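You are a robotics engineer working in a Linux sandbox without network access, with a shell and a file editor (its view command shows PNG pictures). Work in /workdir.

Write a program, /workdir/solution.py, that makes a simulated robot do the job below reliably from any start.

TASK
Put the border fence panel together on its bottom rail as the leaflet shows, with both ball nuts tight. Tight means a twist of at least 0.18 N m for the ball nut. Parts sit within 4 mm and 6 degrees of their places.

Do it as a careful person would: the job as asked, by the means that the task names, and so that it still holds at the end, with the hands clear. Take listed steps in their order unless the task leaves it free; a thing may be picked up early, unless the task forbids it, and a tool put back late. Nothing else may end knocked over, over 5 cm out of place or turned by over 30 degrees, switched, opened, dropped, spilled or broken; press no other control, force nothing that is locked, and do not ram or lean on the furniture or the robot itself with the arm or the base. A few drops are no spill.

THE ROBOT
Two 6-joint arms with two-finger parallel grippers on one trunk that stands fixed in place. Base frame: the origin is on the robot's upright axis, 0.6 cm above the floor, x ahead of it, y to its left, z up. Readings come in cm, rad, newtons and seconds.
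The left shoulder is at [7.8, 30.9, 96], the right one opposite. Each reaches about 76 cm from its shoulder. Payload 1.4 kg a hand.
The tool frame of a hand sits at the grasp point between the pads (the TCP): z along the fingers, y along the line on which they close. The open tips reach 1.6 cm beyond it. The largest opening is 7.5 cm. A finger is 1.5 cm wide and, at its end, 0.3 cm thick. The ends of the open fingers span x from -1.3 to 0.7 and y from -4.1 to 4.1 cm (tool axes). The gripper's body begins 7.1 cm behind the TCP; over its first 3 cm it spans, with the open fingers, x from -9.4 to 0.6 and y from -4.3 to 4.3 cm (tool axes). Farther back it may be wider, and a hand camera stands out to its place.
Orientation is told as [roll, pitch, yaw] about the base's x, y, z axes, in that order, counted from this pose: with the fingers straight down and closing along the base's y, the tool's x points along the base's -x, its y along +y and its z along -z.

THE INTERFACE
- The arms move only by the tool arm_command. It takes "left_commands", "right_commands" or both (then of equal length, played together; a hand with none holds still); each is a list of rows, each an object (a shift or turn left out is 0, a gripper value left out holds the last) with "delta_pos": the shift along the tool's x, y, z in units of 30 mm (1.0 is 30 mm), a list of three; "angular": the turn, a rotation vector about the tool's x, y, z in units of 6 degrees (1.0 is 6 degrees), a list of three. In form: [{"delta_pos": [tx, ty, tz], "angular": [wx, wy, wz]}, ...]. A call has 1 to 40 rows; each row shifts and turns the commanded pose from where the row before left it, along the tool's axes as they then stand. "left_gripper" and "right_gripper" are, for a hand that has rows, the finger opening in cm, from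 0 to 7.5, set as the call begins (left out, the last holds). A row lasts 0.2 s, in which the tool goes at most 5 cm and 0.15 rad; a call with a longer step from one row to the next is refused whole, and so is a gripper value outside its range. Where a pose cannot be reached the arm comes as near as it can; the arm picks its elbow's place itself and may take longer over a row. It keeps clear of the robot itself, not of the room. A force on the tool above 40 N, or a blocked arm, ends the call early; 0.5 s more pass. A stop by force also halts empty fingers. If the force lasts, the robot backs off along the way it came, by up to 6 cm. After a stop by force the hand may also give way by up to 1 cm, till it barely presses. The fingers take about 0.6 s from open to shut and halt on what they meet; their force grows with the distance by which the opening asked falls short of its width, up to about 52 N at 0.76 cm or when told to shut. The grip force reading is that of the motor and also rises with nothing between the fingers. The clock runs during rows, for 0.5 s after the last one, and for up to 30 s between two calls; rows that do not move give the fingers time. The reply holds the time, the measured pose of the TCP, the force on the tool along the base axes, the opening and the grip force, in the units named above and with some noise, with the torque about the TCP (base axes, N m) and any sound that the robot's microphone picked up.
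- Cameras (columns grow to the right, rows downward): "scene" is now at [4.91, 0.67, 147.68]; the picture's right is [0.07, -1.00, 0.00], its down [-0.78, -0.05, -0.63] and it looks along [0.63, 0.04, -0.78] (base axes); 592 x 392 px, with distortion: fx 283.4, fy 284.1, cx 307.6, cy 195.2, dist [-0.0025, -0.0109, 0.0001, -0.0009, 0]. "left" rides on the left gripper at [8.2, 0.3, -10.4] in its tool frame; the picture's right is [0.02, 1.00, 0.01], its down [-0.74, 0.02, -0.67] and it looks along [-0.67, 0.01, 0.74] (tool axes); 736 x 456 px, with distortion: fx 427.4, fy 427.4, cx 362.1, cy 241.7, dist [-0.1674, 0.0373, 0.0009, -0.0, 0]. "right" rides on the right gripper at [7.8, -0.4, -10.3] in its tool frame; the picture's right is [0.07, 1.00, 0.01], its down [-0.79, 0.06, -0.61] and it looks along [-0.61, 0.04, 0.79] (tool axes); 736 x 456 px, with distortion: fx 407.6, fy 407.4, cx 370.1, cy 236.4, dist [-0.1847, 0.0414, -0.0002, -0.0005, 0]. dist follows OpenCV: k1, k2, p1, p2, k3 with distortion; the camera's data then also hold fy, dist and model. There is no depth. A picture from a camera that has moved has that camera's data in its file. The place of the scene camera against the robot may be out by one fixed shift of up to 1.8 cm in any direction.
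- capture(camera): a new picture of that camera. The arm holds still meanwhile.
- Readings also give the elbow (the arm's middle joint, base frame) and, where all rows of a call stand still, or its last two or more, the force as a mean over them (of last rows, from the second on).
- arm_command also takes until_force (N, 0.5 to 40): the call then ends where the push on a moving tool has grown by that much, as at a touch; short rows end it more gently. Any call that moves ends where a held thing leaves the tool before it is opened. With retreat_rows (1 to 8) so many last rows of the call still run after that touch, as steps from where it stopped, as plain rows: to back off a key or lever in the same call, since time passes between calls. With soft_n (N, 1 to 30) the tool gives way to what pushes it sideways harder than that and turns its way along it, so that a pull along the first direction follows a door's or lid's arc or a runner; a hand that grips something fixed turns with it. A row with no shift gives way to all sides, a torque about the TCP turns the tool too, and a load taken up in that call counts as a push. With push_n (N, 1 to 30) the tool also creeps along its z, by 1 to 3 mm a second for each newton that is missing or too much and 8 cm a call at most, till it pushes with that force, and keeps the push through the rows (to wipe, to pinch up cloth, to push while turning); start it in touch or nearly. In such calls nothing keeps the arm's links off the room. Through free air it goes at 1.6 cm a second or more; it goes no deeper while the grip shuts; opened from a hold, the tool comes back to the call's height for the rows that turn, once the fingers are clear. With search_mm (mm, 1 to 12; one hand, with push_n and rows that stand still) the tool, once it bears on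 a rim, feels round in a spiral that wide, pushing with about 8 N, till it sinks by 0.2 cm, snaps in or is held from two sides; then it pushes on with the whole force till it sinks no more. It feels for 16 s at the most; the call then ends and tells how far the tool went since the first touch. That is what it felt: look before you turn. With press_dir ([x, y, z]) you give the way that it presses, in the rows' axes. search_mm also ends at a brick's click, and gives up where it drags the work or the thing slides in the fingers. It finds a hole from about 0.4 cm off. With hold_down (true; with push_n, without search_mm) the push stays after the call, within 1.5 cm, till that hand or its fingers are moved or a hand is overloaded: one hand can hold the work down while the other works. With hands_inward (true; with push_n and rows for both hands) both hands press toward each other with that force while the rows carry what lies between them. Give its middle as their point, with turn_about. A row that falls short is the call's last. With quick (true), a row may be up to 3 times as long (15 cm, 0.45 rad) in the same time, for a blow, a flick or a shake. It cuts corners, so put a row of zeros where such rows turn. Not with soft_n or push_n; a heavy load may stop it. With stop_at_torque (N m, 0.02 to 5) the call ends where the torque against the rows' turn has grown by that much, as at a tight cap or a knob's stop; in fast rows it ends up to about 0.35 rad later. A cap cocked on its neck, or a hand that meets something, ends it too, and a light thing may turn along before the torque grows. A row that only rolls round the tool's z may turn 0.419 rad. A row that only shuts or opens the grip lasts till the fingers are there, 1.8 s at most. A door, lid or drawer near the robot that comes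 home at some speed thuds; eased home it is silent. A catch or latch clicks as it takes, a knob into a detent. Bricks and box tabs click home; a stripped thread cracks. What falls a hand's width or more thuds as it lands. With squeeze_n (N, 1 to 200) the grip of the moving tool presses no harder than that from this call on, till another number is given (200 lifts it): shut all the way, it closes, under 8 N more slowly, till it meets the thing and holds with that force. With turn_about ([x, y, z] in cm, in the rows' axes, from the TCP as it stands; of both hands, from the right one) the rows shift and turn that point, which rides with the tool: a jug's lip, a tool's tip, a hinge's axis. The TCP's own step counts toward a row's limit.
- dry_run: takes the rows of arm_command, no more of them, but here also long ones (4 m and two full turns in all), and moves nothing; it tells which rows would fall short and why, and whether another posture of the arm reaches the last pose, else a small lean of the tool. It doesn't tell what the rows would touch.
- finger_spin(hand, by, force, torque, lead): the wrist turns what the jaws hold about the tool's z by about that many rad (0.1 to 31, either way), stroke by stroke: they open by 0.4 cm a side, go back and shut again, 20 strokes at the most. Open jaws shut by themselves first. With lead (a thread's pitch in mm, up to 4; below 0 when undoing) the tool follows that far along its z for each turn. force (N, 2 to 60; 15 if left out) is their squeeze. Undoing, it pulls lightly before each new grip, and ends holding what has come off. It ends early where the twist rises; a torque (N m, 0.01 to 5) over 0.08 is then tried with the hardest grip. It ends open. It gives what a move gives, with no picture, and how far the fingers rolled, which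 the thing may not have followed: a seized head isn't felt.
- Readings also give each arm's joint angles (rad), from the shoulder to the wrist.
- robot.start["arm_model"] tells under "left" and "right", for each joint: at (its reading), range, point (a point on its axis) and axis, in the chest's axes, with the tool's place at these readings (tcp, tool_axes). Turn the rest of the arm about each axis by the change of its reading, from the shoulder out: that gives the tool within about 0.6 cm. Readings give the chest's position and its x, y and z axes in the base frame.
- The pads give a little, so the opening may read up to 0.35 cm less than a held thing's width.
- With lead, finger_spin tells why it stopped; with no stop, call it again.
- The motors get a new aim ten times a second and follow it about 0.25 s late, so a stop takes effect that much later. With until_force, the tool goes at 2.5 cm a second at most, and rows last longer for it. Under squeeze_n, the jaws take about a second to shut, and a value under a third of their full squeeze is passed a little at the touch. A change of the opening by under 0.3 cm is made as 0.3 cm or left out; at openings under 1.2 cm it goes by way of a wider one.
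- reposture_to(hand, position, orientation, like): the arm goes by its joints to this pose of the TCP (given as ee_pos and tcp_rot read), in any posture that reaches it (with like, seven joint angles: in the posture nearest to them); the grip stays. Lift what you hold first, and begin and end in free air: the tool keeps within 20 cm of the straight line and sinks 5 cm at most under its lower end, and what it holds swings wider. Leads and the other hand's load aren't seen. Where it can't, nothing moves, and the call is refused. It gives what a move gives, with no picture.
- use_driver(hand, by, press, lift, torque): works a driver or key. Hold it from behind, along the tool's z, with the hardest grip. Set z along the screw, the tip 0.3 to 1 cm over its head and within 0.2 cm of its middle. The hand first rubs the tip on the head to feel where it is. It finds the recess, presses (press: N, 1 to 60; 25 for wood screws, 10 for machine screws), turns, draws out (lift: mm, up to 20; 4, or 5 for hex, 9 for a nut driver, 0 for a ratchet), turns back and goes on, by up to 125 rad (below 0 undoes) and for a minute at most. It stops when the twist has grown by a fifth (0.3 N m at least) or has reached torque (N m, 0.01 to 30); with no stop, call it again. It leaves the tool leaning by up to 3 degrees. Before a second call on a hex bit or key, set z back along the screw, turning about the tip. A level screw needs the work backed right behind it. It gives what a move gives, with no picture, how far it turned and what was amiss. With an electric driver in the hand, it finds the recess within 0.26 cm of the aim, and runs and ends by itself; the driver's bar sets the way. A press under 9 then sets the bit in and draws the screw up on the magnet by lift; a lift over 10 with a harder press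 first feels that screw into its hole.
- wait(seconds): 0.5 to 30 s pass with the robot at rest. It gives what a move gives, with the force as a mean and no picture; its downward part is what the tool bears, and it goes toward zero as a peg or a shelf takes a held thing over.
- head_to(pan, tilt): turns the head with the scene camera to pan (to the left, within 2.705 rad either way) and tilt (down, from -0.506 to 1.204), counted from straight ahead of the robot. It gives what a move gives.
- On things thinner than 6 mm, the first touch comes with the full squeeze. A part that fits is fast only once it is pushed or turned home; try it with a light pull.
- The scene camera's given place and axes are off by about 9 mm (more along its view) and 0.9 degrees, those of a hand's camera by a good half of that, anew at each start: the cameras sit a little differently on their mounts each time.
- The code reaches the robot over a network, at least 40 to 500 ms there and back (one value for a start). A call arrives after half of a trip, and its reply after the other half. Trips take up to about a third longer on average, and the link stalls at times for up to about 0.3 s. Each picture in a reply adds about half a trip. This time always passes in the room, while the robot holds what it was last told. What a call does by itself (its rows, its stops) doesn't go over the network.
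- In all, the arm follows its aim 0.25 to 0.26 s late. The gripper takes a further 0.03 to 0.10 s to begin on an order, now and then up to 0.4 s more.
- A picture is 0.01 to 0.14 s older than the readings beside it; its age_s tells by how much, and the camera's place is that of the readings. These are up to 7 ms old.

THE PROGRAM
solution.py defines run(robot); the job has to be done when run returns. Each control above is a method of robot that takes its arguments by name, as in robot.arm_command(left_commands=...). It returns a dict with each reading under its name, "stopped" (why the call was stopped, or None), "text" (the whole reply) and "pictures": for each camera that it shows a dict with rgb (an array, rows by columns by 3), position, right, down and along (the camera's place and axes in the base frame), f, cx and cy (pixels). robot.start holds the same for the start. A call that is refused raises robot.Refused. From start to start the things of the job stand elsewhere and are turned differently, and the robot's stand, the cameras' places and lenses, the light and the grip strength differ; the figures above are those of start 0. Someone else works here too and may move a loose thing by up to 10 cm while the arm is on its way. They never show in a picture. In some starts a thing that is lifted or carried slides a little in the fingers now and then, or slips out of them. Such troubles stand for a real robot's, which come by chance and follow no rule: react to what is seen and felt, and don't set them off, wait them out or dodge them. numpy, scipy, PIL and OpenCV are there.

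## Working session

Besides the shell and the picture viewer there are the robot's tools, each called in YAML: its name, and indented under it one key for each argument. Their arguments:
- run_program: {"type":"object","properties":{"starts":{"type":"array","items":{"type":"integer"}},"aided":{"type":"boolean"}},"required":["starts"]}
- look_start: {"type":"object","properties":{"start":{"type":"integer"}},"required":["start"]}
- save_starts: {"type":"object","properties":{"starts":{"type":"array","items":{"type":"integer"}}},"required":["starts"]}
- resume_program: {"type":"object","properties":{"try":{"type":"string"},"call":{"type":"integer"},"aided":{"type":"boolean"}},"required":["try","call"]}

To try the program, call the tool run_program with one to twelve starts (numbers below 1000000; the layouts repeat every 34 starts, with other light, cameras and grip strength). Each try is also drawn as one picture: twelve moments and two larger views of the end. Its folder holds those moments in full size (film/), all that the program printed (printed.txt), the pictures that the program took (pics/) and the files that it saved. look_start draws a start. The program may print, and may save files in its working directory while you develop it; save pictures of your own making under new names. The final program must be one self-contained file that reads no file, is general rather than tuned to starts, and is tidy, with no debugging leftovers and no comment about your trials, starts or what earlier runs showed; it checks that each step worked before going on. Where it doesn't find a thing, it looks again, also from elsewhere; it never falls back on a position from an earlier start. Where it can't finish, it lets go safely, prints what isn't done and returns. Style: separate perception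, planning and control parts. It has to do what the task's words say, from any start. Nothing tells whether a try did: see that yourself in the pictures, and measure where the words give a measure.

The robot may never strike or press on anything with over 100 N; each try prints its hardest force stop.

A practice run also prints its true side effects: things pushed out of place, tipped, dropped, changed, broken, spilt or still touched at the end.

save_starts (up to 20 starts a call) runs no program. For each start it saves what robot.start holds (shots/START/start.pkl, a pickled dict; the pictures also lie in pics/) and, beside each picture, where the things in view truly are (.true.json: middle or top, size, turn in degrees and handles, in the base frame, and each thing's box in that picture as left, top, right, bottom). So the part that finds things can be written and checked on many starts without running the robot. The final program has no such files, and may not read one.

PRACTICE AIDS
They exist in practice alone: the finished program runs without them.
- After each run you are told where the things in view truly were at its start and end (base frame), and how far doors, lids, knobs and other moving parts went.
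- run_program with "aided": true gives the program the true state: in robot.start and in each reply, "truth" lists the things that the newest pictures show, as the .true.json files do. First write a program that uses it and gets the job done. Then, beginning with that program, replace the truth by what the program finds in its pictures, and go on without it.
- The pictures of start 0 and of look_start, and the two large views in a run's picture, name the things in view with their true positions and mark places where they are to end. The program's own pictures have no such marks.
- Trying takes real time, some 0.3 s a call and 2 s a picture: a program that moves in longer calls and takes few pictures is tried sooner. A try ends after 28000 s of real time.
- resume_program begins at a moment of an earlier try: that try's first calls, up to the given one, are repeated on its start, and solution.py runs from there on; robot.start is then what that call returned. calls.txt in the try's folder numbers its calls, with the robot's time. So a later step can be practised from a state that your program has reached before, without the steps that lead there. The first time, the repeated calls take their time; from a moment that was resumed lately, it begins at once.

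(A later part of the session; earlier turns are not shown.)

```bash
cd /workdir/dev; cat src/65_eyes.py src/70_skills.py
```

```text
class Eyes:
    """Takes pictures and brings what they show into the world."""

    def __init__(self, robot, world, driver):
        self.robot, self.world, self.driver = robot, world, driver

    def capture(self, name):
        return Picture(self.robot.capture(camera=name)["pictures"][name])

    def glance(self, arm, *things):
        """Measures these things with a hand's camera, and heeds nothing else."""
        self.driver.rest(arm)
        picture = self.capture(arm.name)
        for thing in things:
            self.world.measure(picture, arm.camera, thing, 0.62)

    def look(self, arm, *wanted):
        """Measures the wanted things, and the near ones, with a hand's camera.

        Tells for each whether it was seen, or None if it was out of view.
        """
        self.driver.rest(arm)
        world, picture, fits, seen = self.world, self.capture(arm.name), {}, {}
        near = [part for part in world.parts if norm(part.centre - arm.camera.pose[:3, 3]) < CLOSE_VIEW
                and part.certainty and part.kind not in (LEAFLET, BOARD)]
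        for thing in dict.fromkeys([world.rail, *wanted, *near]):
            least, upset = (0.5, isinstance(thing, Part)) if thing in wanted else (0.68, 0)
            fit = world.measure(picture, arm.camera, thing, max(least, 0.62 * (thing is world.rail)), upset)
            if thing in world.of_kind(BOTTOM_RAIL, RACK) and fit and fit.merit < 0.6 and fit.shown > 0.3:
                if self.follow_fixtures(self.capture("scene")):
                    fit = world.measure(picture, arm.camera, thing, least)
            fits[thing], seen[thing] = fit, fit and bool(fit.merit >= least)
        doubtful = []
        for part in near:
            fit = fits[part]
            if fit and part.kind in LOOSE_KINDS and not part.is_held and fit.shown > 0.55:
                if fit.merit > 0.68:
                    part.note_sighting(arm.camera)
                elif part.certainty == SEEN:
                    part.certainty, seen[part] = SUSPECT, False
                elif not seen[part] and not part.is_locked:
                    doubtful.append(part)
        if doubtful or world.unsure or world.missing(*LOOSE_KINDS):
            finder = Finder(world, picture, arm.camera, [part for part in world.unsure if not seen.get(part)])
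            finder.trace_boards(0.8)
            self.drop_gone(finder, doubtful)
            finder.find_parts()
        return seen

    def drop_gone(self, finder, doubtful):
        for part in doubtful:
            if finder.is_gone(part):
                self.world.lose(part)

    def follow_fixtures(self, scene):
        """Tells whether someone has moved the bottom rail or a board, and notes where to."""
        world, moves = self.world, [0]
        for fixture in world.of_kind(BOTTOM_RAIL, RACK, BOARD):
            fit, before = world.match(scene, world.head, fixture), fixture.centre
            if fit and fit.merit < 0.55:
                world.measure(scene, world.head, fixture, upset=4.0)
                moves.append(norm(fixture.centre - before))
        return max(moves) > 0.3

    def overview(self):
        """Looks over the whole bench with the head's camera, for what has been moved or is not yet found."""
        world, scene = self.world, self.capture("scene")
        if world.head is None:
            world.head = Frame(world, scene.told_pose, [1.1, 1.1, 1.3, 0.01, 0.01, 0.01])
        self.follow_fixtures(scene)
        finder = Finder(world, scene, world.head)
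        finder.find_fixtures()
        if not world.missing(*FIXTURES):
            fits = {part: world.match(scene, world.head, part) for part in world.parts if part.is_loose and part.certainty}
            self.drop_gone(finder, [part for part, fit in fits.items() if not fit or fit.merit < 0.5])
            finder.find_parts()
        return scene


# =============================================================================
# Control: skills
# =============================================================================

PARKED = np.array([0.9, -0.45, 0.15, 1.1, 0, 0])
ROUGH = (0.25, 0.25, 0.3, 0.03, 0.03, 0.03)
GRASPING = (0.13, 0.13, 0.13, 0.02, 0.02, 0.03)
MATING = (0.1, 0.1, 0.35, 0.02, 0.02, 0.035)
SLIP = (0.12, 0.01, 0.12, 0.004, 0.03, 0.004)
SETTLING = (0.1, 0.1, 0.2, 0.02, 0.02, 0.03)
NUDGE = (0.15, 0.15, 0.003, 0.0003, 0.0003, 0.01)
FULL_SQUEEZE, NUT_SQUEEZE = 200, 40
FIRM_TWIST = 0.28


def parked(arm):
    return PARKED * (SIDES[arm.name], 1, 1, 1, 1, 1)


class Hands:
    """What the two arms can do with a part."""

    def __init__(self, world, driver, eyes):
        self.world, self.driver, self.eyes = world, driver, eyes

    def park(self, arm):
        if np.abs(parked(arm) - arm.joints).max() > 0.05:
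            self.driver.travel(arm, parked(arm))

    def go(self, arm, joints, opening=None):
        """Travels to the joint angles, sending the other arm away if that is in the way."""
        other = self.world.other(arm)
        if np.isfinite(joints).all():
            (centres, radii), (others, sizes) = arm.spheres(joints, arm.opening), other.spheres(other.joints, other.opening)
            if (cdist(centres, others) - radii[:, None] - sizes).min() < 9:
                self.park(other)
        try:
            self.driver.travel(arm, joints, opening)
        except Setback:
            self.park(other)
            self.driver.travel(arm, joints, opening)

    def go_to_any(self, arm, views):
        """Takes the open hand to the first of the view points that it can get to."""
        for joints in views[:3]:
            with contextlib.suppress(Setback):
                self.driver.travel(arm, joints, FULL_OPENING)
                return True
        return False

    def inspect(self, part, arm, anew=False):
        """Looks at a part, from new view points if asked or if need be. Tells whether it is where it is thought to be."""
        for looker in (None, arm, self.world.other(arm))[anew:]:
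            if not looker or self.go_to_any(looker, views_of_part(self.world, looker, part, (18, 34))):
                if self.eyes.look(looker or arm, part)[part]:
                    return True
            if part not in self.world.parts:
                return False
        self.world.lose(part)
        return False

    def has_load(self, arm):
        width = arm.load.kind.width * self.world.size
        return 0.6 * width < arm.opening < 1.45 * width

    def check_grip(self, arm):
        if not self.has_load(arm):
            raise Setback(f"the {arm.load.kind.name} is not in the fingers")

    def reach_for(self, arm, part, hold, opening):
        """Brings the open fingers round a part."""
        driver = self.driver
        for _ in range(3):
            expected = part.centre
            self.go(arm, arm.solve(standoff(part.kind, part.pose @ hold)), opening)
            if not self.eyes.look(arm, part)[part]:
                if part in self.world.parts:
                    self.inspect(part, arm)
                raise Setback(f"the {part.kind.name} is not to be seen where it was")
            if norm(part.centre - expected) < 0.8:
                break
        grasp = part.pose @ hold
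        driver.settle(arm, standoff(part.kind, grasp), arm.pose[:3, 3], ROUGH, 3)
        driver.glide(arm, grasp)
        if driver.settle(arm, grasp, apply(arm.pose, (0, 0, 1)), GRASPING, 4) > 5:
            driver.glide(arm, standoff(part.kind, grasp))
            part.upset(0.5)
            raise Setback(f"the fingers do not get round the {part.kind.name}")

    def pick(self, move):
        arm, part, driver = move.arm, move.part, self.driver
        self.reach_for(arm, part, move.hold, move.opening)
        source = Station(part.pose, lift_of(part.kind))
        driver.grip(arm, 0, squeeze_n=FULL_SQUEEZE)
        driver.relax(arm)
        self.world.seize(arm, part)
        self.check_grip(arm)
        if not self.lift(arm, source.rise):
            self.let_go(arm, source, move.opening)
            raise Setback(f"the {part.kind.name} does not come up")
        self.check_grip(arm)
        part.loosen(SLIP, arm.pose)
        self.eyes.look(arm, part)

    def lift(self, arm, rise):
        """Raises the load, by stages if it comes out of a hole in which it may jam. Tells whether it came."""
        start = arm.pose
        for height in (1.8, rise) if arm.load.kind in BARS else (rise,):
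            self.driver.glide(arm, shift(z=height) @ start, free=height == rise)
            if arm.pose[2, 3] - start[2, 3] < 0.85 * height - 1.1:
                self.driver.glide(arm, start, free=False)
                return False
        return True

    def drag(self, move):
        """Slides a shoe along with the shut fingertips in its hole."""
        arm, part, driver = move.arm, move.part, self.driver
        self.reach_for(arm, part, inverse(part.pose) @ shift(z=0.5) @ part.pose @ move.hold, 0)
        run = np.r_[(move.target.pose - part.pose)[:2, 3], 0]
        shares = np.r_[0, 0, np.linspace(0, 1, int(norm(run) / 0.5) + 2)]
        driver.press(arm, shift(*np.outer(run, shares)) @ part.pose @ move.hold, part.centre, -3 * UP)
        part.local = inverse(part.parent.pose) @ shift(*run) @ part.pose
        part.upset(1.0)
        driver.glide(arm, shift(z=2) @ arm.pose)
        driver.glide(arm, standoff(part.kind, part.pose @ move.hold))
        if not self.inspect(part, arm):
            raise Setback(f"the {part.kind.name} did not come along")

    def aim(self, mates, axes, height):
        """The tool pose that holds the carried part, with these axes against the rail, so high above where it mates."""
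        part = mates[0].part
        place = pose((self.world.rail.pose @ axes)[:3, :3])
        points, targets = np.array([mate.point for mate in mates]), np.array([mate.there for mate in mates])
        if len(mates) > 1:
            run = targets[-1] - targets[0]
            place = turn(Z, wrap(np.arctan2(run[1], run[0]) - heading(place), np.pi)) @ place
        place[:3, 3] = targets.mean(axis=0) + height * UP - apply(place, points.mean(axis=0) * self.world.size)
        return place @ inverse(part.local)

    def confirm(self, arm, mates, limit):
        """Looks at the mates, with the other hand too if need be, till their gaps are well known."""
        things = dict.fromkeys([mate.base for mate in mates] + [arm.load])
        helper, used = self.world.other(arm), [arm]
        self.eyes.look(arm, *things)
        for _ in range(1 + len(mates)):
            worst = max(mates, key=lambda mate: mate.doubt)
            if worst.doubt < limit or not self.go_to_any(helper, views_of_mate(self.world, helper, worst)):
                break
            self.eyes.look(helper, *things)
            used = [helper]
        return used[0], things

    def engage(self, arm, mates, axes):
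        """Lowers the load till its mates have entered each other."""
        driver, part = self.driver, arm.load
        span = max(abs(mate.point[0]) for mate in mates)
        tolerances = np.minimum(MATING, (1, 1, 1, 1, 1, 0.12 / (span + 1)))
        is_watched, entry = part.kind not in BARS, 0.1 if part.kind is NUT else 0.4

        def middle():
            return np.mean([mate.here for mate in mates], axis=0)

        def is_in():
            self.check_grip(arm)
            if is_watched:
                part.loosen(SLIP, arm.pose)
                self.eyes.look(watcher, *things)
            log('   depth', [mate.here - mate.there for mate in mates], (arm.command - arm.joints - driver.trails[arm].lead(arm.joints, 0)) * 1e3)
            return all(mate.here[2] < mate.there[2] - entry for mate in mates)

        for attempt in range(4):
            if attempt or is_watched or mates[0].doubt > 0.13:
                driver.glide(arm, self.aim(mates, axes, 0.9))
                watcher, things = self.confirm(arm, mates, 0.1 / (1 + attempt))
                log('doubt', mates[0].doubt, rel_truth(part))
            if part.kind is POST:
                diagonal = self.world.rail.pose[:3, :2] @ (np.sign(mates[0].base_point[0]), -(-1) ** attempt) / 2 ** 0.5
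                tools = corner_first(self.aim(mates, axes, 0), mates[0].there, diagonal)
                driver.glide(arm, tools[0])
                driver.settle(arm, tools[0], middle(), tolerances, 5)
                driver.press(arm, tools, middle(), np.outer(np.arange(len(tools)) > 6, 1.5 * diagonal)
                             - np.outer(np.arange(len(tools)) > 2, 2 * UP))
            else:
                driver.settle(arm, self.aim(mates, axes, 0.6), middle(), tolerances, 5)
                driver.glide(arm, self.aim(mates, axes, -0.7), 0.3, free=False)
            if is_in():
                return
            tool = self.aim(mates, axes, -0.4)
            driver.press(arm, spiral(tool, middle(), 0.35, 0.3 / (span + 6)), middle(), -2.5 * UP)
            if is_in():
                return
            part.loosen(SLIP, arm.pose)
            self.world.rail.loosen(NUDGE)
        raise Setback(f"the {part.kind.name} does not go in")

    def let_go(self, arm, station, opening):
        part = arm.load
        self.driver.relax(arm)
        part.seat = station.seat
        part.ride_on(self.world.rail if part.seat else self.world.table)
        self.driver.grip(arm, max(opening, arm.opening + 1.0))
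        if part.kind is SHOE or not part.seat:
            part.come_to_rest(station.pose)
        part.loosen(SETTLING)
        if part.seat:
            self.world.rail.loosen(NUDGE)
        self.driver.glide(arm, standoff(part.kind, arm.pose), 1.0)

    def bring(self, arm, tool):
        self.go(arm, arm.solve(tool))
        self.check_grip(arm)
        arm.load.loosen(SLIP, arm.pose)

    def set_down(self, arm, station):
        driver, part = self.driver, arm.load

        def tool(height):
            return shift(z=height) @ station.pose @ inverse(part.local)

        self.bring(arm, tool(station.rise))
        self.eyes.look(arm, part)
        driver.glide(arm, tool(0.6))
        driver.settle(arm, tool(0.5), part.centre, (0.4, 0.4, 0.25, 0.02, 0.02, 0.08), 4)
        driver.press(arm, tool(np.linspace(0.4, -0.1, 5)), part.centre, -0.5 * UP)

    def give_up_load(self, arm):
        """Puts the load aside or, if there is no room for that, lowers it onto whatever is below."""
        move = MovePlanner(self.world, arm.load).plan([])
        if move:
            self.set_down(arm, move.target)
        else:
            way = arm.solve(shift(z=-np.arange(0, arm.load.centre[Z] - self.world.bench, 0.5)) @ arm.pose)
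            self.driver.follow(arm, way[np.logical_and.accumulate(arm.joint_room(way) > -0.02)], free=False, until_force=8)
        self.let_go(arm, Station(arm.load.pose, 0), 0)

    def fit(self, arm, station):
        """Takes the load to its seat."""
        driver, part, seat = self.driver, arm.load, station.seat
        stages = stages_of(self.world, part, seat, station.pose)
        axes = inverse(self.world.rail.pose) @ station.pose
        self.bring(arm, self.aim(stages[0], axes, 2.5))
        if seat.kind is SHOE:
            driver.glide(arm, self.aim(stages[0], axes, 0.8))
            self.confirm(arm, stages[0], 0.08)
            driver.settle(arm, self.aim(stages[0], axes, 0.15), part.point(), (0.07, 0.07, 0.12, 0.03, 0.03, 0.025))
            return
        for mates in stages:
            self.engage(arm, mates, axes)
        if seat.kind is NUT:
            driver.press(arm, swung(arm.pose, part.point(), UP, FIRST_TURNS), part.point(), -2 * UP)
        else:
            depth = self.world.on_rail(seat.x, seat.z)[2, 3] - mates[0].there[2]
            driver.glide(arm, self.aim(mates, axes, depth - 0.3), 0.4, free=False)

    def put(self, move):
        arm, part, seat = move.arm, move.part, move.target.seat
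        if seat:
            self.fit(arm, move.target)
        else:
            self.set_down(arm, move.target)
        self.check_grip(arm)
        self.let_go(arm, move.target, move.opening)
        if not self.inspect(part, arm):
            raise Setback(f"the {part.kind.name} is not where it was put")
        log('PUT', part.kind.name, seat and (seat.x, round(seat.misfit(part), 2)), rel_truth(part))
        if seat and seat.misfit(part) > 1 and self.inspect(part, self.world.other(arm), anew=True) and seat.misfit(part) > 1:
            part.seat = None
            raise Setback(f"the {part.kind.name} does not sit right")

    def turn_nut(self, nut, stroke, sense):
        """Makes one stroke, clockwise for a sense of 1, which ends early if the nut stands firm.
        Gives the twist (N m) that it met at the end."""
        driver, arm, turned = self.driver, stroke.arm, 0
        way = arm.solve(shift(*nut.point(z=BALL_HEIGHT)) @ stroke.tools[::sense])
        way = way[arm.joint_room(way) > 0]
        if len(way) < 3 or not driver.follow(arm, way[norm(way - arm.joints).argmin()::-1]):
            raise Setback("the hand cannot swing round the ball nut")
        driver.grip(arm, 0, squeeze_n=NUT_SQUEEZE)
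        for piece in np.array_split(way, len(way) // 7 + 1 if nut.seat.height_of(nut) < 0.35 else 1):
            is_holding = arm.opening > 0.8 * NUT.width * nut.size and driver.follow(arm, piece, free=False)
            if not is_holding or sense * arm.moment[Z] > FIRM_TWIST + 0.1:
                break
            turned += STROKE_STEP * len(piece)
        strained = arm.moment[Z]
        driver.grip(arm, STROKE_OPENING)
        nut.correct([0, 0, -sense * THREAD_LEAD * turned, 0, 0, 0])
        nut.loosen([0.05, 0.05, 0.05, 0.01, 0.01, 0])
        log('   stroke %.2f' % turned, strained, arm.moment[Z], 'h %.2f' % nut.seat.height_of(nut), rel_truth(nut))
        return sense * (strained - arm.moment[Z])

    def tighten(self, nut):
        """Runs a nut down its stud till it stands firm twice, with a twist well over the one asked for."""
        stroke, firm = plan_stroke(self.world, nut), 0
        if not stroke:
            raise Setback("no hand can turn the ball nut")
        arm, heights = stroke.arm, [nut.seat.height_of(nut)]
        per_round = int(20 / (STROKE_STEP * len(stroke.tools))) + 1
        self.park(self.world.other(arm))
        self.reach_for(arm, nut, inverse(nut.pose) @ shift(*nut.point(z=BALL_HEIGHT)) @ stroke.entry, STROKE_OPENING)
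        while firm < 2 and (len(heights) <= per_round or heights[-1] < heights[-1 - per_round] - 0.1):
            firm = (firm + 1) * (self.turn_nut(nut, stroke, 1) > FIRM_TWIST)
            self.eyes.glance(arm, self.world.rail, *self.world.of_kind(TOP_RAIL), nut)
            heights.append(nut.seat.height_of(nut))
        nut.is_tight = firm == 2 and heights[-1] < 0.3
        if firm == 2 and not nut.is_tight:
            for _ in heights:
                self.turn_nut(nut, stroke, -1)
            nut.seat = None
        self.leave_nut(arm, nut, stroke)
        if not nut.is_tight:
            self.inspect(nut, arm)
            raise Setback("the ball nut does not come tight")

    def leave_nut(self, arm, nut, stroke):
        ball = shift(*nut.point(z=BALL_HEIGHT))
        way = arm.solve(ball @ stroke.tools)
        first, last = (np.nanargmin(norm(way - joints)) for joints in (arm.joints, arm.solve(ball @ stroke.entry)))
        self.driver.follow(arm, way[np.linspace(first, last, abs(first - last) + 1).astype(int)])
        self.driver.glide(arm, standoff(NUT, arm.pose), 1.0)
```

```bash
cd /workdir/dev; cat src/80_job.py src/53_order.py
```

```text
# =============================================================================
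# Control: the job
# =============================================================================

MOST_SETBACKS_IN_ALL = 40


class Job:
    def __init__(self, robot):
        self.robot, self.world = robot, World()
        for name in SIDES:
            self.world.arms[name] = Arm(self.world, name, robot.start, robot.start["pictures"][name])
        self.driver = Driver(robot, self.world)
        self.eyes = Eyes(robot, self.world, self.driver)
        self.hands = Hands(self.world, self.driver, self.eyes)
        self.part, self.bound_for, self.setbacks, self.idle_steps = None, (), 0, 0

    def get_bearings(self):
        """Draws the arms in and aside, and finds the fixtures, turning the head if it must."""
        for arm in self.world.arms.values():
            drawn_in = np.r_[arm.joints[0], PARKED[1:]]
            self.driver.follow(arm, np.r_[np.linspace(arm.joints, drawn_in, 8), np.linspace(drawn_in, parked(arm), 14)])
        self.driver.call("wait", seconds=0.5)
        pan, tilt = self.robot.start["head pan, tilt"]
        for aside in (0.3, -0.3, 0):
            scene = self.eyes.overview()
            if not self.world.missing(*FIXTURES):
                return scene
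            self.driver.call("head_to", pan=pan + aside, tilt=tilt)
            self.world.head = None
        raise Setback("the bottom rail, the boards and the leaflet are not all to be seen")

    def calibrate(self, arm):
        """Learns the errors of an arm and its camera from views of the rail and of its own fingers."""
        world = self.world
        self.eyes.glance(arm, arm)
        for distances in ((28, 38), (20, 30), (18, 28)):
            last = unit(arm.camera.pose[:3, 3] - world.rail.centre)
            views = views_of_part(world, arm, world.rail, distances, lambda way: (way @ last < 0.88) & (way[:, 2] > 0.55))
            if self.hands.go_to_any(arm, views):
                self.eyes.glance(arm, world.rail, arm)

    def search(self, scene, most_views):
        """Looks round with the hands, and in between with the head, till the kit is complete."""
        world = self.world
        search, vain_views = Search(world, scene, world.clue), 0
        for _ in range(most_views):
            if not world.missing(*LOOSE_KINDS):
                break
            vain_views += not world.unsure
            if vain_views % 5 == 2 or len(world.of_kind(*BARS)) < 6 and vain_views < 2:
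                self.overlook()
                vain_views += 1
            arm, views = search.next_views()
            if self.hands.go_to_any(arm, views):
                self.eyes.look(arm)
                search.note_view(arm)
            else:
                self.hands.park(world.other(arm))
        world.clue = None

    def overlook(self):
        for arm in self.world.arms.values():
            self.hands.park(arm)
        return self.eyes.overview()

    def prepare(self):
        scene = self.get_bearings()
        for arm in self.world.arms.values():
            self.hands.park(self.world.other(arm))
            self.calibrate(arm)
        self.search(scene, 25)
        return True

    def recover(self):
        """After a setback: lets an empty hand open, and takes the hands up from the work."""
        part = self.world.load
        if part and self.hands.has_load(part.parent):
            self.driver.glide(part.parent, shift(z=2) @ part.parent.pose)
        elif part:
            self.world.lose(part)
            self.driver.grip(part.parent, part.kind.width + 1.5)
            self.driver.glide(part.parent, standoff(part.kind, part.parent.pose))

    def take_stock(self):
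        """Looks for what has been moved or lost, and notes what has been found in its seat."""
        world = self.world
        self.eyes.overview()
        if world.clue is not None:
            self.search(self.overlook(), 12)
        for part, seat in itertools.product(world.parts, open_seats(world)):
            if part.is_loose and part.kind is seat.kind and part.certainty == SURE and seat.misfit(part) < 0.8:
                part.seat = seat
                part.ride_on(world.rail)

    def look_again(self):
        """With no move in sight: searches for what is missing, and has a new look at what is wanted next."""
        world = self.world
        self.search(self.overlook(), 15)
        for part in world.of_kind(*(seat.kind for seat in ready_steps(world)[0])):
            if part.is_loose and part in world.parts:
                self.hands.inspect(part, world.nearest_arm(part.centre), anew=True)

    def carry_out(self, move):
        log('MOVE', move.part.kind.name, move.arm.name, move.part.centre, 'cost %.1f' % move.cost, 'hold', move.hold[:3, 3], 'tilt %.0f' % (np.arccos(-move.hold[2, 2]) / DEG), 'open %.1f' % move.opening, move.target.seat.x if move.target.seat else move.target.pose[:3, 3])
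        self.part, self.bound_for = move.part, move.seats
        move.part.setbacks += 0.25 * (not move.target.seat)
        if move.part.is_held:
            self.hands.put(move)
        elif move.opening:
            self.hands.pick(move)
        else:
            self.hands.drag(move)

    def step(self):
        """Does what is due next. Tells whether anything is left that can be done."""
        world, self.part = self.world, None
        if world.load:
            move = seat_or_put_aside(world, self.bound_for * (world.load.setbacks < MOST_SETBACKS), world.load)
        else:
            self.take_stock()
            self.part = next(iter(slack_nuts(world)), None)
            if self.part and self.part.setbacks < MOST_SETBACKS:
                self.hands.tighten(self.part)
                return True
            if not open_seats(world):
                return not self.passes_inspection()
            move = next_move(world, may_skip=self.idle_steps > 2)
        self.idle_steps = 0 if move else self.idle_steps + 1
        if move:
            self.carry_out(move)
        elif not world.load:
            self.look_again()
        return self.idle_steps < 5

    def passes_inspection(self):
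        """Looks at the finished panel with both hands. Tells whether every part is still in its seat."""
        for arm in self.world.arms.values():
            self.hands.park(self.world.other(arm))
            if self.hands.go_to_any(arm, views_of_part(self.world, arm, self.world.of_kind(TOP_RAIL)[0], (26, 40))):
                self.eyes.look(arm)
        return not open_seats(self.world)

    def attempt(self, action):
        """Gives what the action gives, or None after a setback, from which it recovers."""
        try:
            return action()
        except (Setback, ValueError) as setback:
            print(f"Setback: {setback}.")
            log('SETBACK', setback if isinstance(setback, Setback) else __import__('traceback').format_exc())
            self.setbacks += 1
            if self.part:
                self.part.setbacks += 1
            with contextlib.suppress(Setback, ValueError):
                self.recover()
        return None

    def work(self):
        if any(self.attempt(self.prepare) for _ in range(3)):
            while self.setbacks < MOST_SETBACKS_IN_ALL and self.attempt(self.step) is not False:
                pass

    def stand_clear(self):
        """Puts down what is still held, and takes the arms away."""
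        if self.world.load:
            self.attempt(functools.partial(self.hands.give_up_load, self.world.load.parent))
        for arm in 2 * list(self.world.arms.values()):
            self.attempt(functools.partial(self.hands.park, arm))

    def report(self):
        undone = [f"the {seat.kind.name} at {seat.x:+.0f} cm is not in place" for seat in open_seats(self.world)]
        undone += [f"the ball nut at {nut.seat.x:+.0f} cm is not tight" for nut in slack_nuts(self.world)]
        print(f"Not done: {'; '.join(undone)}." if undone else "The panel is together and both ball nuts are tight.")


def run(robot):
    job = Job(robot)
    try:
        job.work()
    finally:
        job.stand_clear()
        job.report()


# =============================================================================
# Planning: what to do next
# =============================================================================

MOST_SETBACKS = 7


def open_seats(world):
    taken = [part.seat for part in world.parts]
    return [seat for step in LEAFLET_STEPS for seat in step if seat not in taken]


def slack_nuts(world):
    return [nut for nut in world.of_kind(NUT) if nut.seat and not nut.is_tight]


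def is_ready(world, seat):
    """Whether all is in place that cannot be fitted after this seat is filled."""
    waiting = open_seats(world)
    if seat.kind in (SHOE, *BARS):
        return seat is next(other for other in waiting if other.x == seat.x)
    return waiting[0].kind is seat.kind


def plan_for(world, seats, parts):
    """The best move of one of the parts toward one of the seats."""
    planners = [MovePlanner(world, part) for part in parts if any(part.kind is seat.kind for seat in seats)]
    for direct_only, seat in itertools.product((True, False), seats):
        move = cheapest(planner.plan(seat.stations(world), direct_only) for planner in planners if planner.kind is seat.kind)
        if move and (move.cost < EASY_MOVE or not direct_only):
            move.seats = seats
            return move
    return None


def ready_steps(world):
    """The leaflet's steps, each cut down to the seats that can be filled now."""
    steps = [[seat for seat in step if seat in open_seats(world) and is_ready(world, seat)] for step in LEAFLET_STEPS]
    return [seats for seats in steps if seats]


def is_on_panel(part):
    along, across, height = apply(inverse(part.world.rail.pose), part.centre) / part.size
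    return abs(along) < 17 and abs(across) < 3 and height > RAIL_TOP


def seat_or_put_aside(world, seats, part):
    return plan_for(world, seats, [part]) or MovePlanner(world, part).plan([])


def clear_the_way(world, wanted, loose):
    """A move that puts aside something which keeps the hands from a wanted part."""
    for part in wanted:
        near = [other for other in loose if other.kind not in (part.kind, PLAIN, TWISTED)
                and norm((other.centre - part.centre)[:2]) < 18]
        for blockers in [*itertools.combinations(near, 1), *itertools.combinations(near, 2)][:8]:
            planner = MovePlanner(world, part, blockers)
            if planner.grasps or planner.by_dragging():
                move = cheapest(MovePlanner(world, blocker).plan([]) for blocker in blockers)
                if move:
                    return move
    return None


def next_move(world, may_skip):
    """The next move for an empty hand, or None. A later step of the leaflet is taken up only if skipping is allowed."""
    loose = [part for part in world.parts if part.is_loose and part.certainty == SURE and part.setbacks < MOST_SETBACKS]
    steps = ready_steps(world)
    move = cheapest(seat_or_put_aside(world, steps[0], part) for part in loose if is_on_panel(part))
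    for seats in steps[:None if may_skip else 1]:
        wanted = [part for part in loose if any(part.kind is seat.kind for seat in seats)]
        move = move or plan_for(world, seats, wanted) or clear_the_way(world, wanted, loose)
    return move
```

```bash
cd /workdir/dev; cat src/50_plan.py src/52_moves.py
```

```text
# =============================================================================
# Planning: room to move, and paths through it
# =============================================================================

JOINT_LEVERS = np.array([55, 50, 40, 25, 22, 12])
TRAVEL_MARGIN = 2.4


def cargo_spheres(kind, size, in_tool):
    """Rows of x, y, z and radius that cover a part which has this pose in the tool."""
    spheres = []
    for low, high in kind.shape.boxes * size:
        half = (high - low) / 2
        radius = 0.95 * norm(np.sort(half)[:2])
        reach = np.eye(3)[half.argmax()] * max(half.max() - 0.7 * radius, 0)
        for share in np.linspace(-1, 1, int(1.5 * norm(reach) / radius) + 2):
            spheres.append((*apply(in_tool, (low + high) / 2 + share * reach), radius))
    return np.array(spheres)


class Room:
    """What one arm has to keep clear of. Each box has a factor on the margin that it needs."""

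    def __init__(self, world, arm, without=(), partner=True):
        self.arm = arm
        boxes = [(np.eye(4), (-50, -150, 0), (200, 150, world.bench), 0.35)]
        boxes += [(np.eye(4), low, high, 1.5) for low, high in ROBOT_BODY.boxes]
        boxes += [(world.table.pose, *box, 0.5) for box in world.clutter]
        for part in world.parts:
            if part not in without and part.parent is not arm:
                for low, high in part.shape.boxes * part.size:
                    is_support = part.kind is BOTTOM_RAIL or (part.kind in (RACK, BOARD) and low[2] == 0)
                    boxes.append((part.pose, low, high, 0.35 if is_support else 1.0))
        frames, lows, highs, cares = (np.array(column, np.float32) for column in zip(*boxes))
        to_local = inverse(frames @ shift(*(lows + highs).T / 2)).astype(np.float32)
        self.to_local, self.halves, self.cares = to_local[:, :3], (highs - lows)[..., None] / 2, cares[:, None]
        self.is_flat = (highs - lows)[:, :2].min(axis=1) > 12
        self.balls = np.array([(6, 30 * side, 94, 6.0) for side in SIDES.values()])
        if partner:
            other = world.other(arm)
            self.add_arm(other, other.joints, other.opening)

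    def add_arm(self, arm, joints, opening):
        self.balls = np.r_[self.balls, np.column_stack(arm.spheres(joints, opening))]

    def box_distances(self, points):
        """Rows: boxes. Columns: points."""
        local = self.to_local @ np.vstack([points.T, np.ones(len(points))]).astype(np.float32)
        outside = np.maximum(np.abs(local, out=local) - self.halves, 0, out=local)
        return np.sqrt(np.einsum("bin,bin->bn", outside, outside))

    def gaps(self, points, radii, least_care=0.0):
        """The clearance of each sphere, divided by the factor of what is nearest."""
        to_boxes = (self.box_distances(points) - radii) / np.maximum(self.cares, least_care)
        to_balls = (cdist(points, self.balls[:, :3]) - self.balls[:, 3]).min(axis=1) - radii
        return np.minimum(to_boxes.min(axis=0), to_balls / 2)

    def ease(self, joints, opening, cargo=None, travelling=False):
        """For each row of joint angles, the clearance as a share of the margin that is wanted."""
        if len(joints) > 60:
            return np.concatenate([self.ease(some, opening, cargo, travelling) for some in np.array_split(joints, 2)])
        centres, radii = self.arm.spheres(joints, opening, cargo)
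        first = len(LINK_SPHERES)
        gaps = self.gaps(centres.reshape(-1, 3), np.tile(radii, len(joints)), 0.8 * travelling).reshape(len(joints), -1)
        own = (norm(centres[:, first:, None] - centres[:, None, :4]) - radii[:4]).min(axis=2) - radii[first:]
        gaps[:, first:] = np.minimum(gaps[:, first:], own)
        if travelling:
            return gaps[:, 2:].min(axis=1) / TRAVEL_MARGIN
        wanted = np.minimum(0.4 + 0.08 * norm(centres[0] - self.arm.links(joints[0])[6, :3, 3]) - 0.04 * opening, 2.0)
        return (gaps / wanted)[:, 2:].min(axis=1)


class PathFinder:
    """Bidirectional random trees in joint space. Long parts are carried nearly level."""

    def __init__(self, world, arm, goal, demand=1.0):
        self.arm, self.room, self.demand = arm, Room(world, arm), demand
        self.ends = np.array([arm.joints, goal])
        self.cargo = self.upright = None
        if arm.load:
            in_tool = arm.load.local
            self.cargo = cargo_spheres(arm.load.kind, world.size, in_tool)
            if arm.load.kind in (*BARS, TOP_RAIL):
                self.upright = in_tool[:3, 2]
                self.most_lean = self.leans(self.ends).max() + 0.4
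        self.end_ease = self.room.ease(self.ends, arm.opening, self.cargo, True)
        self.least_room = min(0.03, self.arm.joint_room(self.ends).min() - 0.001)

    def leans(self, joints):
        return np.arccos(np.clip(self.arm.links(joints)[:, 6, 2, :3] @ self.upright, -1, 1))

    def allows(self, joints):
        good = self.arm.joint_room(joints) >= self.least_room
        if self.upright is not None:
            good &= self.leans(joints) < self.most_lean
        if good.any():
            from_ends = norm((joints[good, None] - self.ends) * JOINT_LEVERS)
            needed = np.minimum(1, (self.end_ease - 0.1 + 0.05 * from_ends).min(axis=1))
            ease = self.room.ease(joints[good], self.arm.opening, self.cargo, True)
            good[good] = ease >= np.minimum(needed, needed * self.demand)
        return good

    def advance(self, start, goal):
        """The farthest allowed point on the straight way, and whether that is the goal."""
        way = np.linspace(start, goal, int(norm((goal - start) * JOINT_LEVERS) / 1.5) + 3)
        for first in range(1, len(way), 15):
            good = self.allows(way[first:first + 15])
            if not good.all():
                return way[max(first + good.argmin() - 2, 0)], False
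        return goal, True

    def shorten(self, path):
        for _ in range(2):
            rest = [point for a, b in zip(path, path[1:]) for point in np.linspace(a, b, 4)[1:]]
            path = path[:1]
            while rest:
                index = next((k for k in range(len(rest) - 1, 0, -1) if self.advance(path[-1], rest[k])[1]), 0)
                path, rest = path + [rest[index]], rest[index + 1:]
            path.reverse()
        return path

    def find(self):
        """Joint angles from the present ones to the goal, or None."""
        start, goal = self.ends
        if self.advance(start, goal)[1]:
            return [start, goal]
        random = np.random.default_rng(0)
        samples = start + random.uniform(-0.2, 1.2, (1500, 1)).clip(0, 1) * (goal - start)
        samples += random.normal(0, 1, samples.shape) * random.uniform(3, 22, (len(samples), 1)) / JOINT_LEVERS
        trees = [[[start]], [[goal]]]
        batches = (batch[self.allows(batch)] for batch in np.split(samples, 30))
        for count, sample in enumerate(itertools.islice(itertools.chain.from_iterable(batches), 200)):
            for tree in trees[::-1 if count % 2 else 1]:
                branch = min(tree, key=lambda each: norm((each[-1] - sample) * JOINT_LEVERS))
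                sample, joined = self.advance(branch[-1], sample)
                tree.append(branch + [sample])
            if joined:
                return self.shorten(trees[0][-1] + trees[1][-1][-2::-1])
        return None


def plan_path(world, arm, goal):
    return PathFinder(world, arm, goal).find() or PathFinder(world, arm, goal, 0.5).find()


# =============================================================================
# Planning: grasps, and moves from one place to another
# =============================================================================

TILTS = np.arange(-50, 101, 6) * DEG
FINGERTIP = 1.62
EASY_MOVE = 3.0
STROKE_STEP, STROKE_OPENING = 0.135, 5.2
FIRST_TURNS = -np.arange(0, 1.21, 0.1)
HAND_BULGES = np.array([(9.2, 0, -11.5), (-8.0, 0, -7.1), (-4.4, 0, -18)])

# Where a part may be gripped: x and z on the part, and the drawback of that spot.
GRIP_SPOTS = {
    SHOE: [(0, 0.6, 0)],
    PLAIN: [(0, 18.2, 0.2), (0, 16.5, 0.1), (0, 14.0, 0), (0, 10.5, 0)],
    TWISTED: [(0, 20.2, 0.2), (0, 18.5, 0.1), (0, 16.8, 0)],
    POST: [(0, 14.8, 0.1), (0, 13.0, 0), (0, 10.5, 0)],
    TOP_RAIL: [(x, 0.4, (x / 5) ** 2) for x in (0, -2, 2, -4, 4, -6, 6)],
    NUT: [(0, BALL_HEIGHT, 0)],
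    FINIAL: [(0, 1.2, 0), (0, 4.1, 2.5)],
}


@dataclass(eq=False)
class Seat:
    """Where the leaflet wants a part: along the bottom rail, with its foot this high over the bench.
    It comes straight down from a rise above that."""
    kind: Kind
    x: float
    z: float
    rise: float

    def stations(self, world):
        return [Station(world.on_rail(self.x, self.z) @ turn(Z, yaw), self.rise, self)
                for yaw in np.arange(0, 6.28, self.kind.period)]

    def height_of(self, part):
        return apply(inverse(part.world.on_rail(self.x, self.z)), part.point())[Z]

    def misfit(self, part):
        """How far a part is off this seat, as a share of what will do. A nut sits higher till it is tight."""
        place = inverse(part.world.on_rail(self.x, self.z)) @ part.pose
        yaw = wrap(heading(place), self.kind.period) * (self.kind is not NUT)
        play = 0.3 + 0.03 * max(self.z - RAIL_TOP, 0)
        rise = 1.4 if self.kind is NUT and not part.is_tight else 0.3
        return max(norm(place[:2, 3]) / play, abs(place[2, 3]) / rise, lean(place) / (5 * DEG), abs(yaw) / (8 * DEG))


PICKETS = list(zip((PLAIN, TWISTED, TWISTED, PLAIN), PICKET_PLACES))
SHORT_FIRST = sorted(PICKETS, key=lambda picket: picket[0] is TWISTED)
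LEAFLET_STEPS = [
    [Seat(SHOE, x, RAIL_TOP, 3) for x in PICKET_PLACES],
    [Seat(kind, x, HOLE_FLOOR, 7) for kind, x in SHORT_FIRST],
    [Seat(POST, x, HOLE_FLOOR, 6) for x in POST_PLACES],
    [Seat(TOP_RAIL, 0, HOLE_FLOOR + POST_SHOULDER, 8)],
    [Seat(NUT, x, HOLE_FLOOR + POST_SHOULDER + TOP_RAIL_THICKNESS, 4) for x in POST_PLACES],
    [Seat(FINIAL, x, HOLE_FLOOR + kind.shape.extent[2] - SOCKET_DEPTH, 4) for kind, x in SHORT_FIRST],
]


@dataclass
class Station:
    """A pose of a part, how far the part moves straight up or down there, and the seat that this is, if any."""
    pose: np.ndarray
    rise: float
    seat: Seat = None


@dataclass
class Holds:
    """Tool poses in a part's axes, their drawbacks, and how wide the fingers open for them."""
    poses: np.ndarray
    drawbacks: np.ndarray
    opening: float


@dataclass
class Move:
    """One pick and place or, with no opening, one drag. The hold is the tool's pose in the part's axes.
    The part is bound for one of the seats, now or by further moves; with none it is only put aside."""
    part: Part
    arm: Arm
    hold: np.ndarray
    opening: float
    target: Station
    cost: float
    seats: tuple = ()


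def cheapest(moves):
    return min((move for move in moves if move and np.isfinite(move.cost)), key=lambda move: move.cost, default=None)


def lift_of(kind):
    return 5.0 if kind in BARS else 3.5


def holds_across(world, kind, place, closings):
    """Tool poses in the axes of a part that has this pose, with the fingers closing in these directions."""
    holds, drawbacks = [np.zeros((0, 4, 4))], [np.zeros(0)]
    for closing, (x, z, drawback) in itertools.product(closings, GRIP_SPOTS[kind]):
        along_axis = abs(closing @ place[:3, 2])
        if max(abs(closing[2]), along_axis) < 0.6:
            spot = apply(place, np.array([x, 0, z]) * world.size)
            fingertips = spot + np.outer((-1, 0, 1), closing) * (kind.width / 2 + 1) * (kind in (NUT, FINIAL))
            height = spot[2] - (place[2, 3] if kind is SHOE and lean(place) < 0.6 else world.support(fingertips).max())
            depth = np.clip(FINGERTIP + 0.25 - height, 0.4, 1.3)
            lift = np.maximum((FINGERTIP - depth) * np.cos(TILTS) + 0.45 * np.abs(np.sin(TILTS)) + 0.2 - height, 0)
            front = unit(np.cross(UP, closing))
            upright = pose(np.c_[front, closing, np.cross(front, closing)], spot)
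            holds.append(inverse(place) @ shift(z=lift) @ upright @ turn(Y, -TILTS) @ shift(z=-depth))
            drawbacks.append(drawback + 3 * along_axis + 0.1 * (TILTS - 0.5) ** 2)
    holds, drawbacks = np.concatenate(holds), np.concatenate(drawbacks)
    spine = np.outer(np.linspace(0, kind.shape.extent[2] * world.size, 20), UP)
    x, _, z = np.moveaxis((inverse(holds)[:, None] @ shift(*spine.T))[..., :3, 3], -1, 0)
    is_clear = ~((z < PALM + 0.6) & (x > -11) & (x < 10)).any(axis=1)
    return holds[is_clear], drawbacks[is_clear]


def possible_holds(world, kind, place):
    """By the faces with the fingers wide or narrow and, for small things, also over the corners."""
    width, around = kind.width * world.size, turn(Z, np.arange(24) * 15 * DEG)[:, :3, 1]
    level = apply(turn(Z, np.arctan2(place[1, 2], place[0, 2])), around)
    poses, drawbacks = holds_across(world, kind, place, level if kind is NUT else around[::6] @ place[:3, :3].T)
    if kind is TOP_RAIL:
        poses, drawbacks = (each[np.abs(poses[:, 0, 1]) < 0.5] for each in (poses, drawbacks))
    holds = [Holds(poses, drawbacks, width + 1.6), Holds(poses, drawbacks + 0.6, width + 0.9)]
    if kind in (SHOE, FINIAL):
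        poses, drawbacks = holds_across(world, kind, place, np.delete(around, np.s_[::6], 0) @ place[:3, :3].T)
        holds.append(Holds(poses, drawbacks + 1.5, 1.33 * width + 0.9))
    return holds


def standoff(kind, tools):
    """The poses from which the open hand comes to these grasps, and to which it withdraws."""
    if kind in BARS:
        return tools @ shift(z=-4.5)
    return shift(z=2.5 if kind is FINIAL else 1.5) @ tools @ shift(z=-3.0)


def swung(tool, point, axis, angles):
    """The tool pose turned by each of the angles about an axis through a point."""
    swings = np.array([from_twist(np.r_[0, 0, 0, angle * axis]) for angle in angles])
    return shift(*point) @ swings @ shift(*-point) @ tool


def spiral(tool, point, radius, swing):
    """Tool poses that spiral out from this one and back, swinging about the upright through a point."""
    rows = np.arange(1, 25)
    growth = np.minimum(rows / 17, (rows[-1] - rows) / 5).clip(0, 1)
    offsets = shift(radius * growth * np.cos(1.0 * rows), radius * growth * np.sin(1.0 * rows))
    return offsets @ swung(tool, point, UP, swing * growth * np.sin(0.6 * rows))


def corner_first(tool, point, diagonal):
    """Tool poses that dip one corner of a blunt foot into its hole, slide it home and set it upright."""
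    rows = np.arange(20)
    along = np.interp(rows, (4, 10), (-0.4, 0.05))
    height = np.interp(rows, (0, 4, 12, 19), (0.7, 0, 0, -0.4))
    tilt = np.interp(rows, (10, 17), (0.13, 0))
    return shift(*(np.outer(diagonal, along) + np.outer(UP, height))) @ swung(tool, point, np.cross(UP, diagonal), tilt)


@dataclass
class Stroke:
    """Tool poses against the middle of a ball nut that swing clockwise about its stud, and one to come in by."""
    arm: Arm
    tools: np.ndarray
    entry: np.ndarray
    merit: float


def plan_stroke(world, nut):
    """The longest stroke, preferably with the fingers pointing down, or None."""
    strokes, yaws = [], -np.arange(0, 10, STROKE_STEP)
    for arm in world.arms.values():
        room = Room(world, arm, [nut], partner=False)
        for tilt in np.arange(-20, 90, 6) * DEG:
            tools = tool_axes(yaws, tilt) @ shift(z=-0.5)
            joints = arm.solve(shift(*nut.point(z=BALL_HEIGHT)) @ np.array([tools, standoff(NUT, tools)]))
            good = (arm.joint_room(joints) > 0.05) & (np.abs(joints[..., 4]) < 1.15)
            if good.any():
                good[good] = room.ease(joints[good], STROKE_OPENING) > 0.9
            for first, last in np.flatnonzero(np.diff(np.r_[0, good[0], 0])).reshape(-1, 2):
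                entries = tools[first:last][good[1, first:last]]
                if len(entries):
                    strokes.append(Stroke(arm, tools[first:last], entries[len(entries) // 2], (last - first) * (2 - tilt)))
    return max(strokes, key=lambda stroke: stroke.merit, default=None)


class MovePlanner:
    """Chooses the arm, the grasp and, where one move will not do, a stopover for a part."""

    def __init__(self, world, part, without=()):
        self.world, self.part, self.kind = world, part, part.kind
        self.rooms = {arm: Room(world, arm, [part, *without], partner=False) for arm in world.arms.values()}
        if part.is_held:
            self.grasps = [(part.parent, Holds(inverse(part.local)[None], np.zeros(1), part.parent.opening + 1.2))]
        else:
            self.grasps = self.grasps_at([Station(part.pose, lift_of(part.kind))], possible_holds(world, part.kind, part.pose))

    def costs(self, arm, stations, holds, rough=False):
        """How awkward it is to work at each station (rows) with each hold; rough leaves out the obstacles."""
        places = np.array([station.pose for station in stations])[:, None]
        tools = places @ holds.poses
        away, above = standoff(self.kind, tools), shift(z=[[station.rise] for station in stations]) @ tools
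        keys = [tools, away, above] + ([] if rough else [(tools + away) / 2, (tools + above) / 2])
        if self.kind is NUT and stations[0].seat:
            keys += [places @ turn(Z, swing) @ holds.poses for swing in FIRST_TURNS[6::6]]
        joints = arm.solve(np.stack(keys, axis=2))
        lowest = (tools[..., 2, :3] @ HAND_BULGES.T + tools[..., 2, 3:]).min(axis=-1)
        room = arm.joint_room(joints).min(axis=2) * (lowest > self.world.bench + 2.3)
        costs = np.where(room > 0.015, 2 * np.maximum(1 - room / 0.2, 0) ** 2, np.inf)
        costs += np.nan_to_num(0.5 * joints[..., 0, 4] ** 4) + holds.drawbacks
        for key in range(0 if rough else len(keys)):
            alive = np.isfinite(costs)
            if alive.any():
                ease = self.rooms[arm].ease(joints[alive, key], holds.opening)
                costs[alive] += np.where(ease > 0.3, 3 * np.maximum(1 - ease / 1.3, 0) ** 2, np.inf)
        return costs

    def grasps_at(self, stations, choices):
        """Pairs of an arm and the holds that it can use at one of the stations, with that cost in their drawbacks."""
        grasps, random = [], np.random.default_rng()
        for arm, holds in itertools.product(self.rooms, choices if stations else []):
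            costs = self.costs(arm, stations, holds).min(axis=0) + random.uniform(0, self.part.setbacks, len(holds.poses))
            usable = np.argsort(costs)[:min(np.isfinite(costs).sum(), 120)]
            if len(usable):
                grasps.append((arm, Holds(holds.poses[usable], costs[usable], holds.opening)))
        return grasps

    def best_move(self, grasps, targets):
        best = None
        for arm, holds in sorted(grasps, key=lambda grasp: grasp[1].drawbacks[0]):
            if not best or holds.drawbacks[0] < best.cost:
                costs = self.costs(arm, targets, holds)
                target, hold = np.unravel_index(costs.argmin(), costs.shape)
                best = cheapest([best, Move(self.part, arm, holds.poses[hold], holds.opening, targets[target], costs.min())])
        return best

    def rough_costs(self, grasps, targets):
        return np.min([np.full(len(targets), np.inf)] + [self.costs(arm, targets, holds, True).min(axis=1)
                                                         for arm, holds in grasps], axis=0)

    def stopovers(self, leaning, count=150):
        """Flat, free places where the part can rest with this lean, and how cramped each is."""
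        world, kind, random = self.world, self.kind, np.random.default_rng()
        spots = bench_grid(world, 1.0)
        spots = random.choice(spots[np.hypot(spots[:, 0] - 6, np.abs(spots[:, 1]) - 30) < 58], 4000)
        places = shift(*spots.T) @ turn(Z, random.uniform(-np.pi, np.pi, len(spots))) @ kind.resting(leaning, world.size)
        spheres = cargo_spheres(kind, world.size, np.eye(4))
        points = (places[:, None] @ shift(*spheres[:, :3].T))[..., :3, 3]
        points[..., 2] = world.bench + 1
        room = Room(world, None, [self.part], partner=False)
        to_things = room.box_distances(points.reshape(-1, 3))[~room.is_flat].min(axis=0).reshape(len(places), -1)
        to_edges = world.inside_boards(points) * np.sign(world.inside_boards(spots))[:, None] + 0.8
        gaps = (np.min([to_things, to_edges, world.inside_bench(points), world.off_chocks(points)], 0) - spheres[:, 3]).min(1)
        if kind in BARS:
            gaps = np.minimum(gaps, np.abs(apply(inverse(world.rail.pose), spots)[:, 0]) - 22)
        chosen = np.flatnonzero(gaps > np.clip(gaps.max() - 1, 0.5, 2.5))[:count]
        headroom = room.box_distances(spots[chosen] + 12 * UP).min(axis=0)
        cramped = 0.5 * np.maximum(11 - headroom, 0)
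        for other in world.parts:
            if kind in BARS and other.is_loose and other is not self.part:
                cramped += 0.5 * np.maximum(14 + 12 * (other.kind is SHOE) - norm((spots[chosen] - other.centre)[:, :2]), 0)
        return [Station(place, 3.0) for place in places[chosen]], cramped

    def by_stopover(self, targets):
        """The first of two moves that bring the part to one of the targets, with the cost of both.
        A thing that lies may be laid down again, another way round."""
        may_lie = self.kind.leans and (self.part.is_held or lean(self.part.pose) > 0.5)
        moves = []
        for leaning in (0, self.kind.leans[0]) if may_lie else (0,):
            stopovers, cramped = self.stopovers(leaning)
            if not stopovers:
                continue
            onward = self.grasps_at(targets, possible_holds(self.world, self.kind, stopovers[0].pose)[:1])
            dead_end = 15 * bool(targets) + 5 * leaning
            rough = cramped + self.rough_costs(self.grasps, stopovers) + np.minimum(self.rough_costs(onward, stopovers), dead_end)
            for rank, index in enumerate(np.argsort(rough)[:min(np.isfinite(rough).sum(), 40)]):
                move = self.best_move(self.grasps, [stopovers[index]])
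                if move:
                    second = self.best_move(onward, [stopovers[index]])
                    move.cost += 1 + 0.3 * cramped[index] + (min(second.cost, dead_end) if second else dead_end)
                    moves.append(move)
                if moves and cheapest(moves).cost < 1 + 0.3 * rank:
                    break
        return cheapest(moves)

    def slides(self):
        """Stations to which the part can slide straight, touching nothing and crossing no board's edge."""
        world, room = self.world, Room(self.world, None, [self.part], partner=False)
        steps = turn(Z, np.arange(36) * 10 * DEG + heading(world.of_kind(RACK)[0].pose))[:, None, :3, 0] * np.arange(19)[:, None]
        points = self.part.centre + steps + 0.5 * UP
        to_things = room.box_distances(points.reshape(-1, 3))[~room.is_flat].min(axis=0).reshape(points.shape[:2])
        to_edges = world.inside_boards(points) * np.sign(world.inside_boards(self.part.centre))
        gaps = np.minimum([to_things, to_edges, world.inside_bench(points)], 2.0)
        is_free = np.logical_and.accumulate((gaps > gaps[..., :1] - 0.15).all(axis=0), axis=1)
        return [Station(shift(*step) @ self.part.pose, 3.0) for step in steps[:, 3::3][is_free[:, 3::3]]]

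    def hooks(self, count=2500):
        """Holds that put the shut fingertips into a shoe's hole, steeply enough to pull it along."""
        yaws, tilts, rolls = np.random.default_rng().uniform((-np.pi, -0.6, -1.5), (np.pi, 1.15, 1.5), (count, 3)).T
        axes = tool_axes(yaws, tilts) @ turn(Z, rolls)
        tip, shank = (ring(z, (front - back) / 2, outer, x=(front + back) / 2) @ axes[:, Z, :3].T
                      for z, back, front, _, outer in FINGER_SECTIONS[[-1, 4]])
        hole = self.part.centre + UP * (SHOE_HEIGHT * self.world.size / 2 - 0.3)
        tools = shift(*hole) @ shift(z=tip.mean(axis=0) - tip.min(axis=0)) @ axes @ shift(z=-FINGERTIP)
        slope = shank.min(axis=0) - tip.min(axis=0)
        return Holds(inverse(self.part.pose) @ tools[slope > 0.9], 3 * np.maximum(1.6 - slope[slope > 0.9], 0), 0.0)

    def by_dragging(self):
        """A move that slides a shoe to where the fingers can get round it."""
        if self.kind is not SHOE or self.part.is_held:
            return None
        hooks, ends = self.grasps_at([Station(self.part.pose, 2.0)], [self.hooks()]), self.slides()
        choices, moves = possible_holds(self.world, SHOE, self.part.pose)[1:], []
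        for index in np.random.default_rng().permutation(len(ends)):
            move = self.best_move(hooks, [ends[index]]) if len(moves) < 40 else None
            if move:
                on_way = [Station(between(self.part.pose, move.target.pose, share), 0.0) for share in np.linspace(0, 1, 8)]
                move.cost += self.costs(move.arm, on_way, Holds(move.hold[None], np.zeros(1), 0.0)).max()
                onward = [np.exp(-holds.drawbacks).sum() for _, holds in self.grasps_at([move.target], choices)]
                move.cost += 0.1 * norm(move.target.pose[:3, 3] - self.part.point())
                move.cost += 8 - np.log(sum(onward)) if onward else np.inf
                moves.append(move)
        return cheapest(moves)

    def plan(self, targets, direct_only=False):
        direct = self.best_move(self.grasps, targets) if targets else None
        if direct_only or (direct and direct.cost < EASY_MOVE):
            return direct
        return cheapest([direct, self.grasps and self.by_stopover(targets)]) or self.by_dragging()
```

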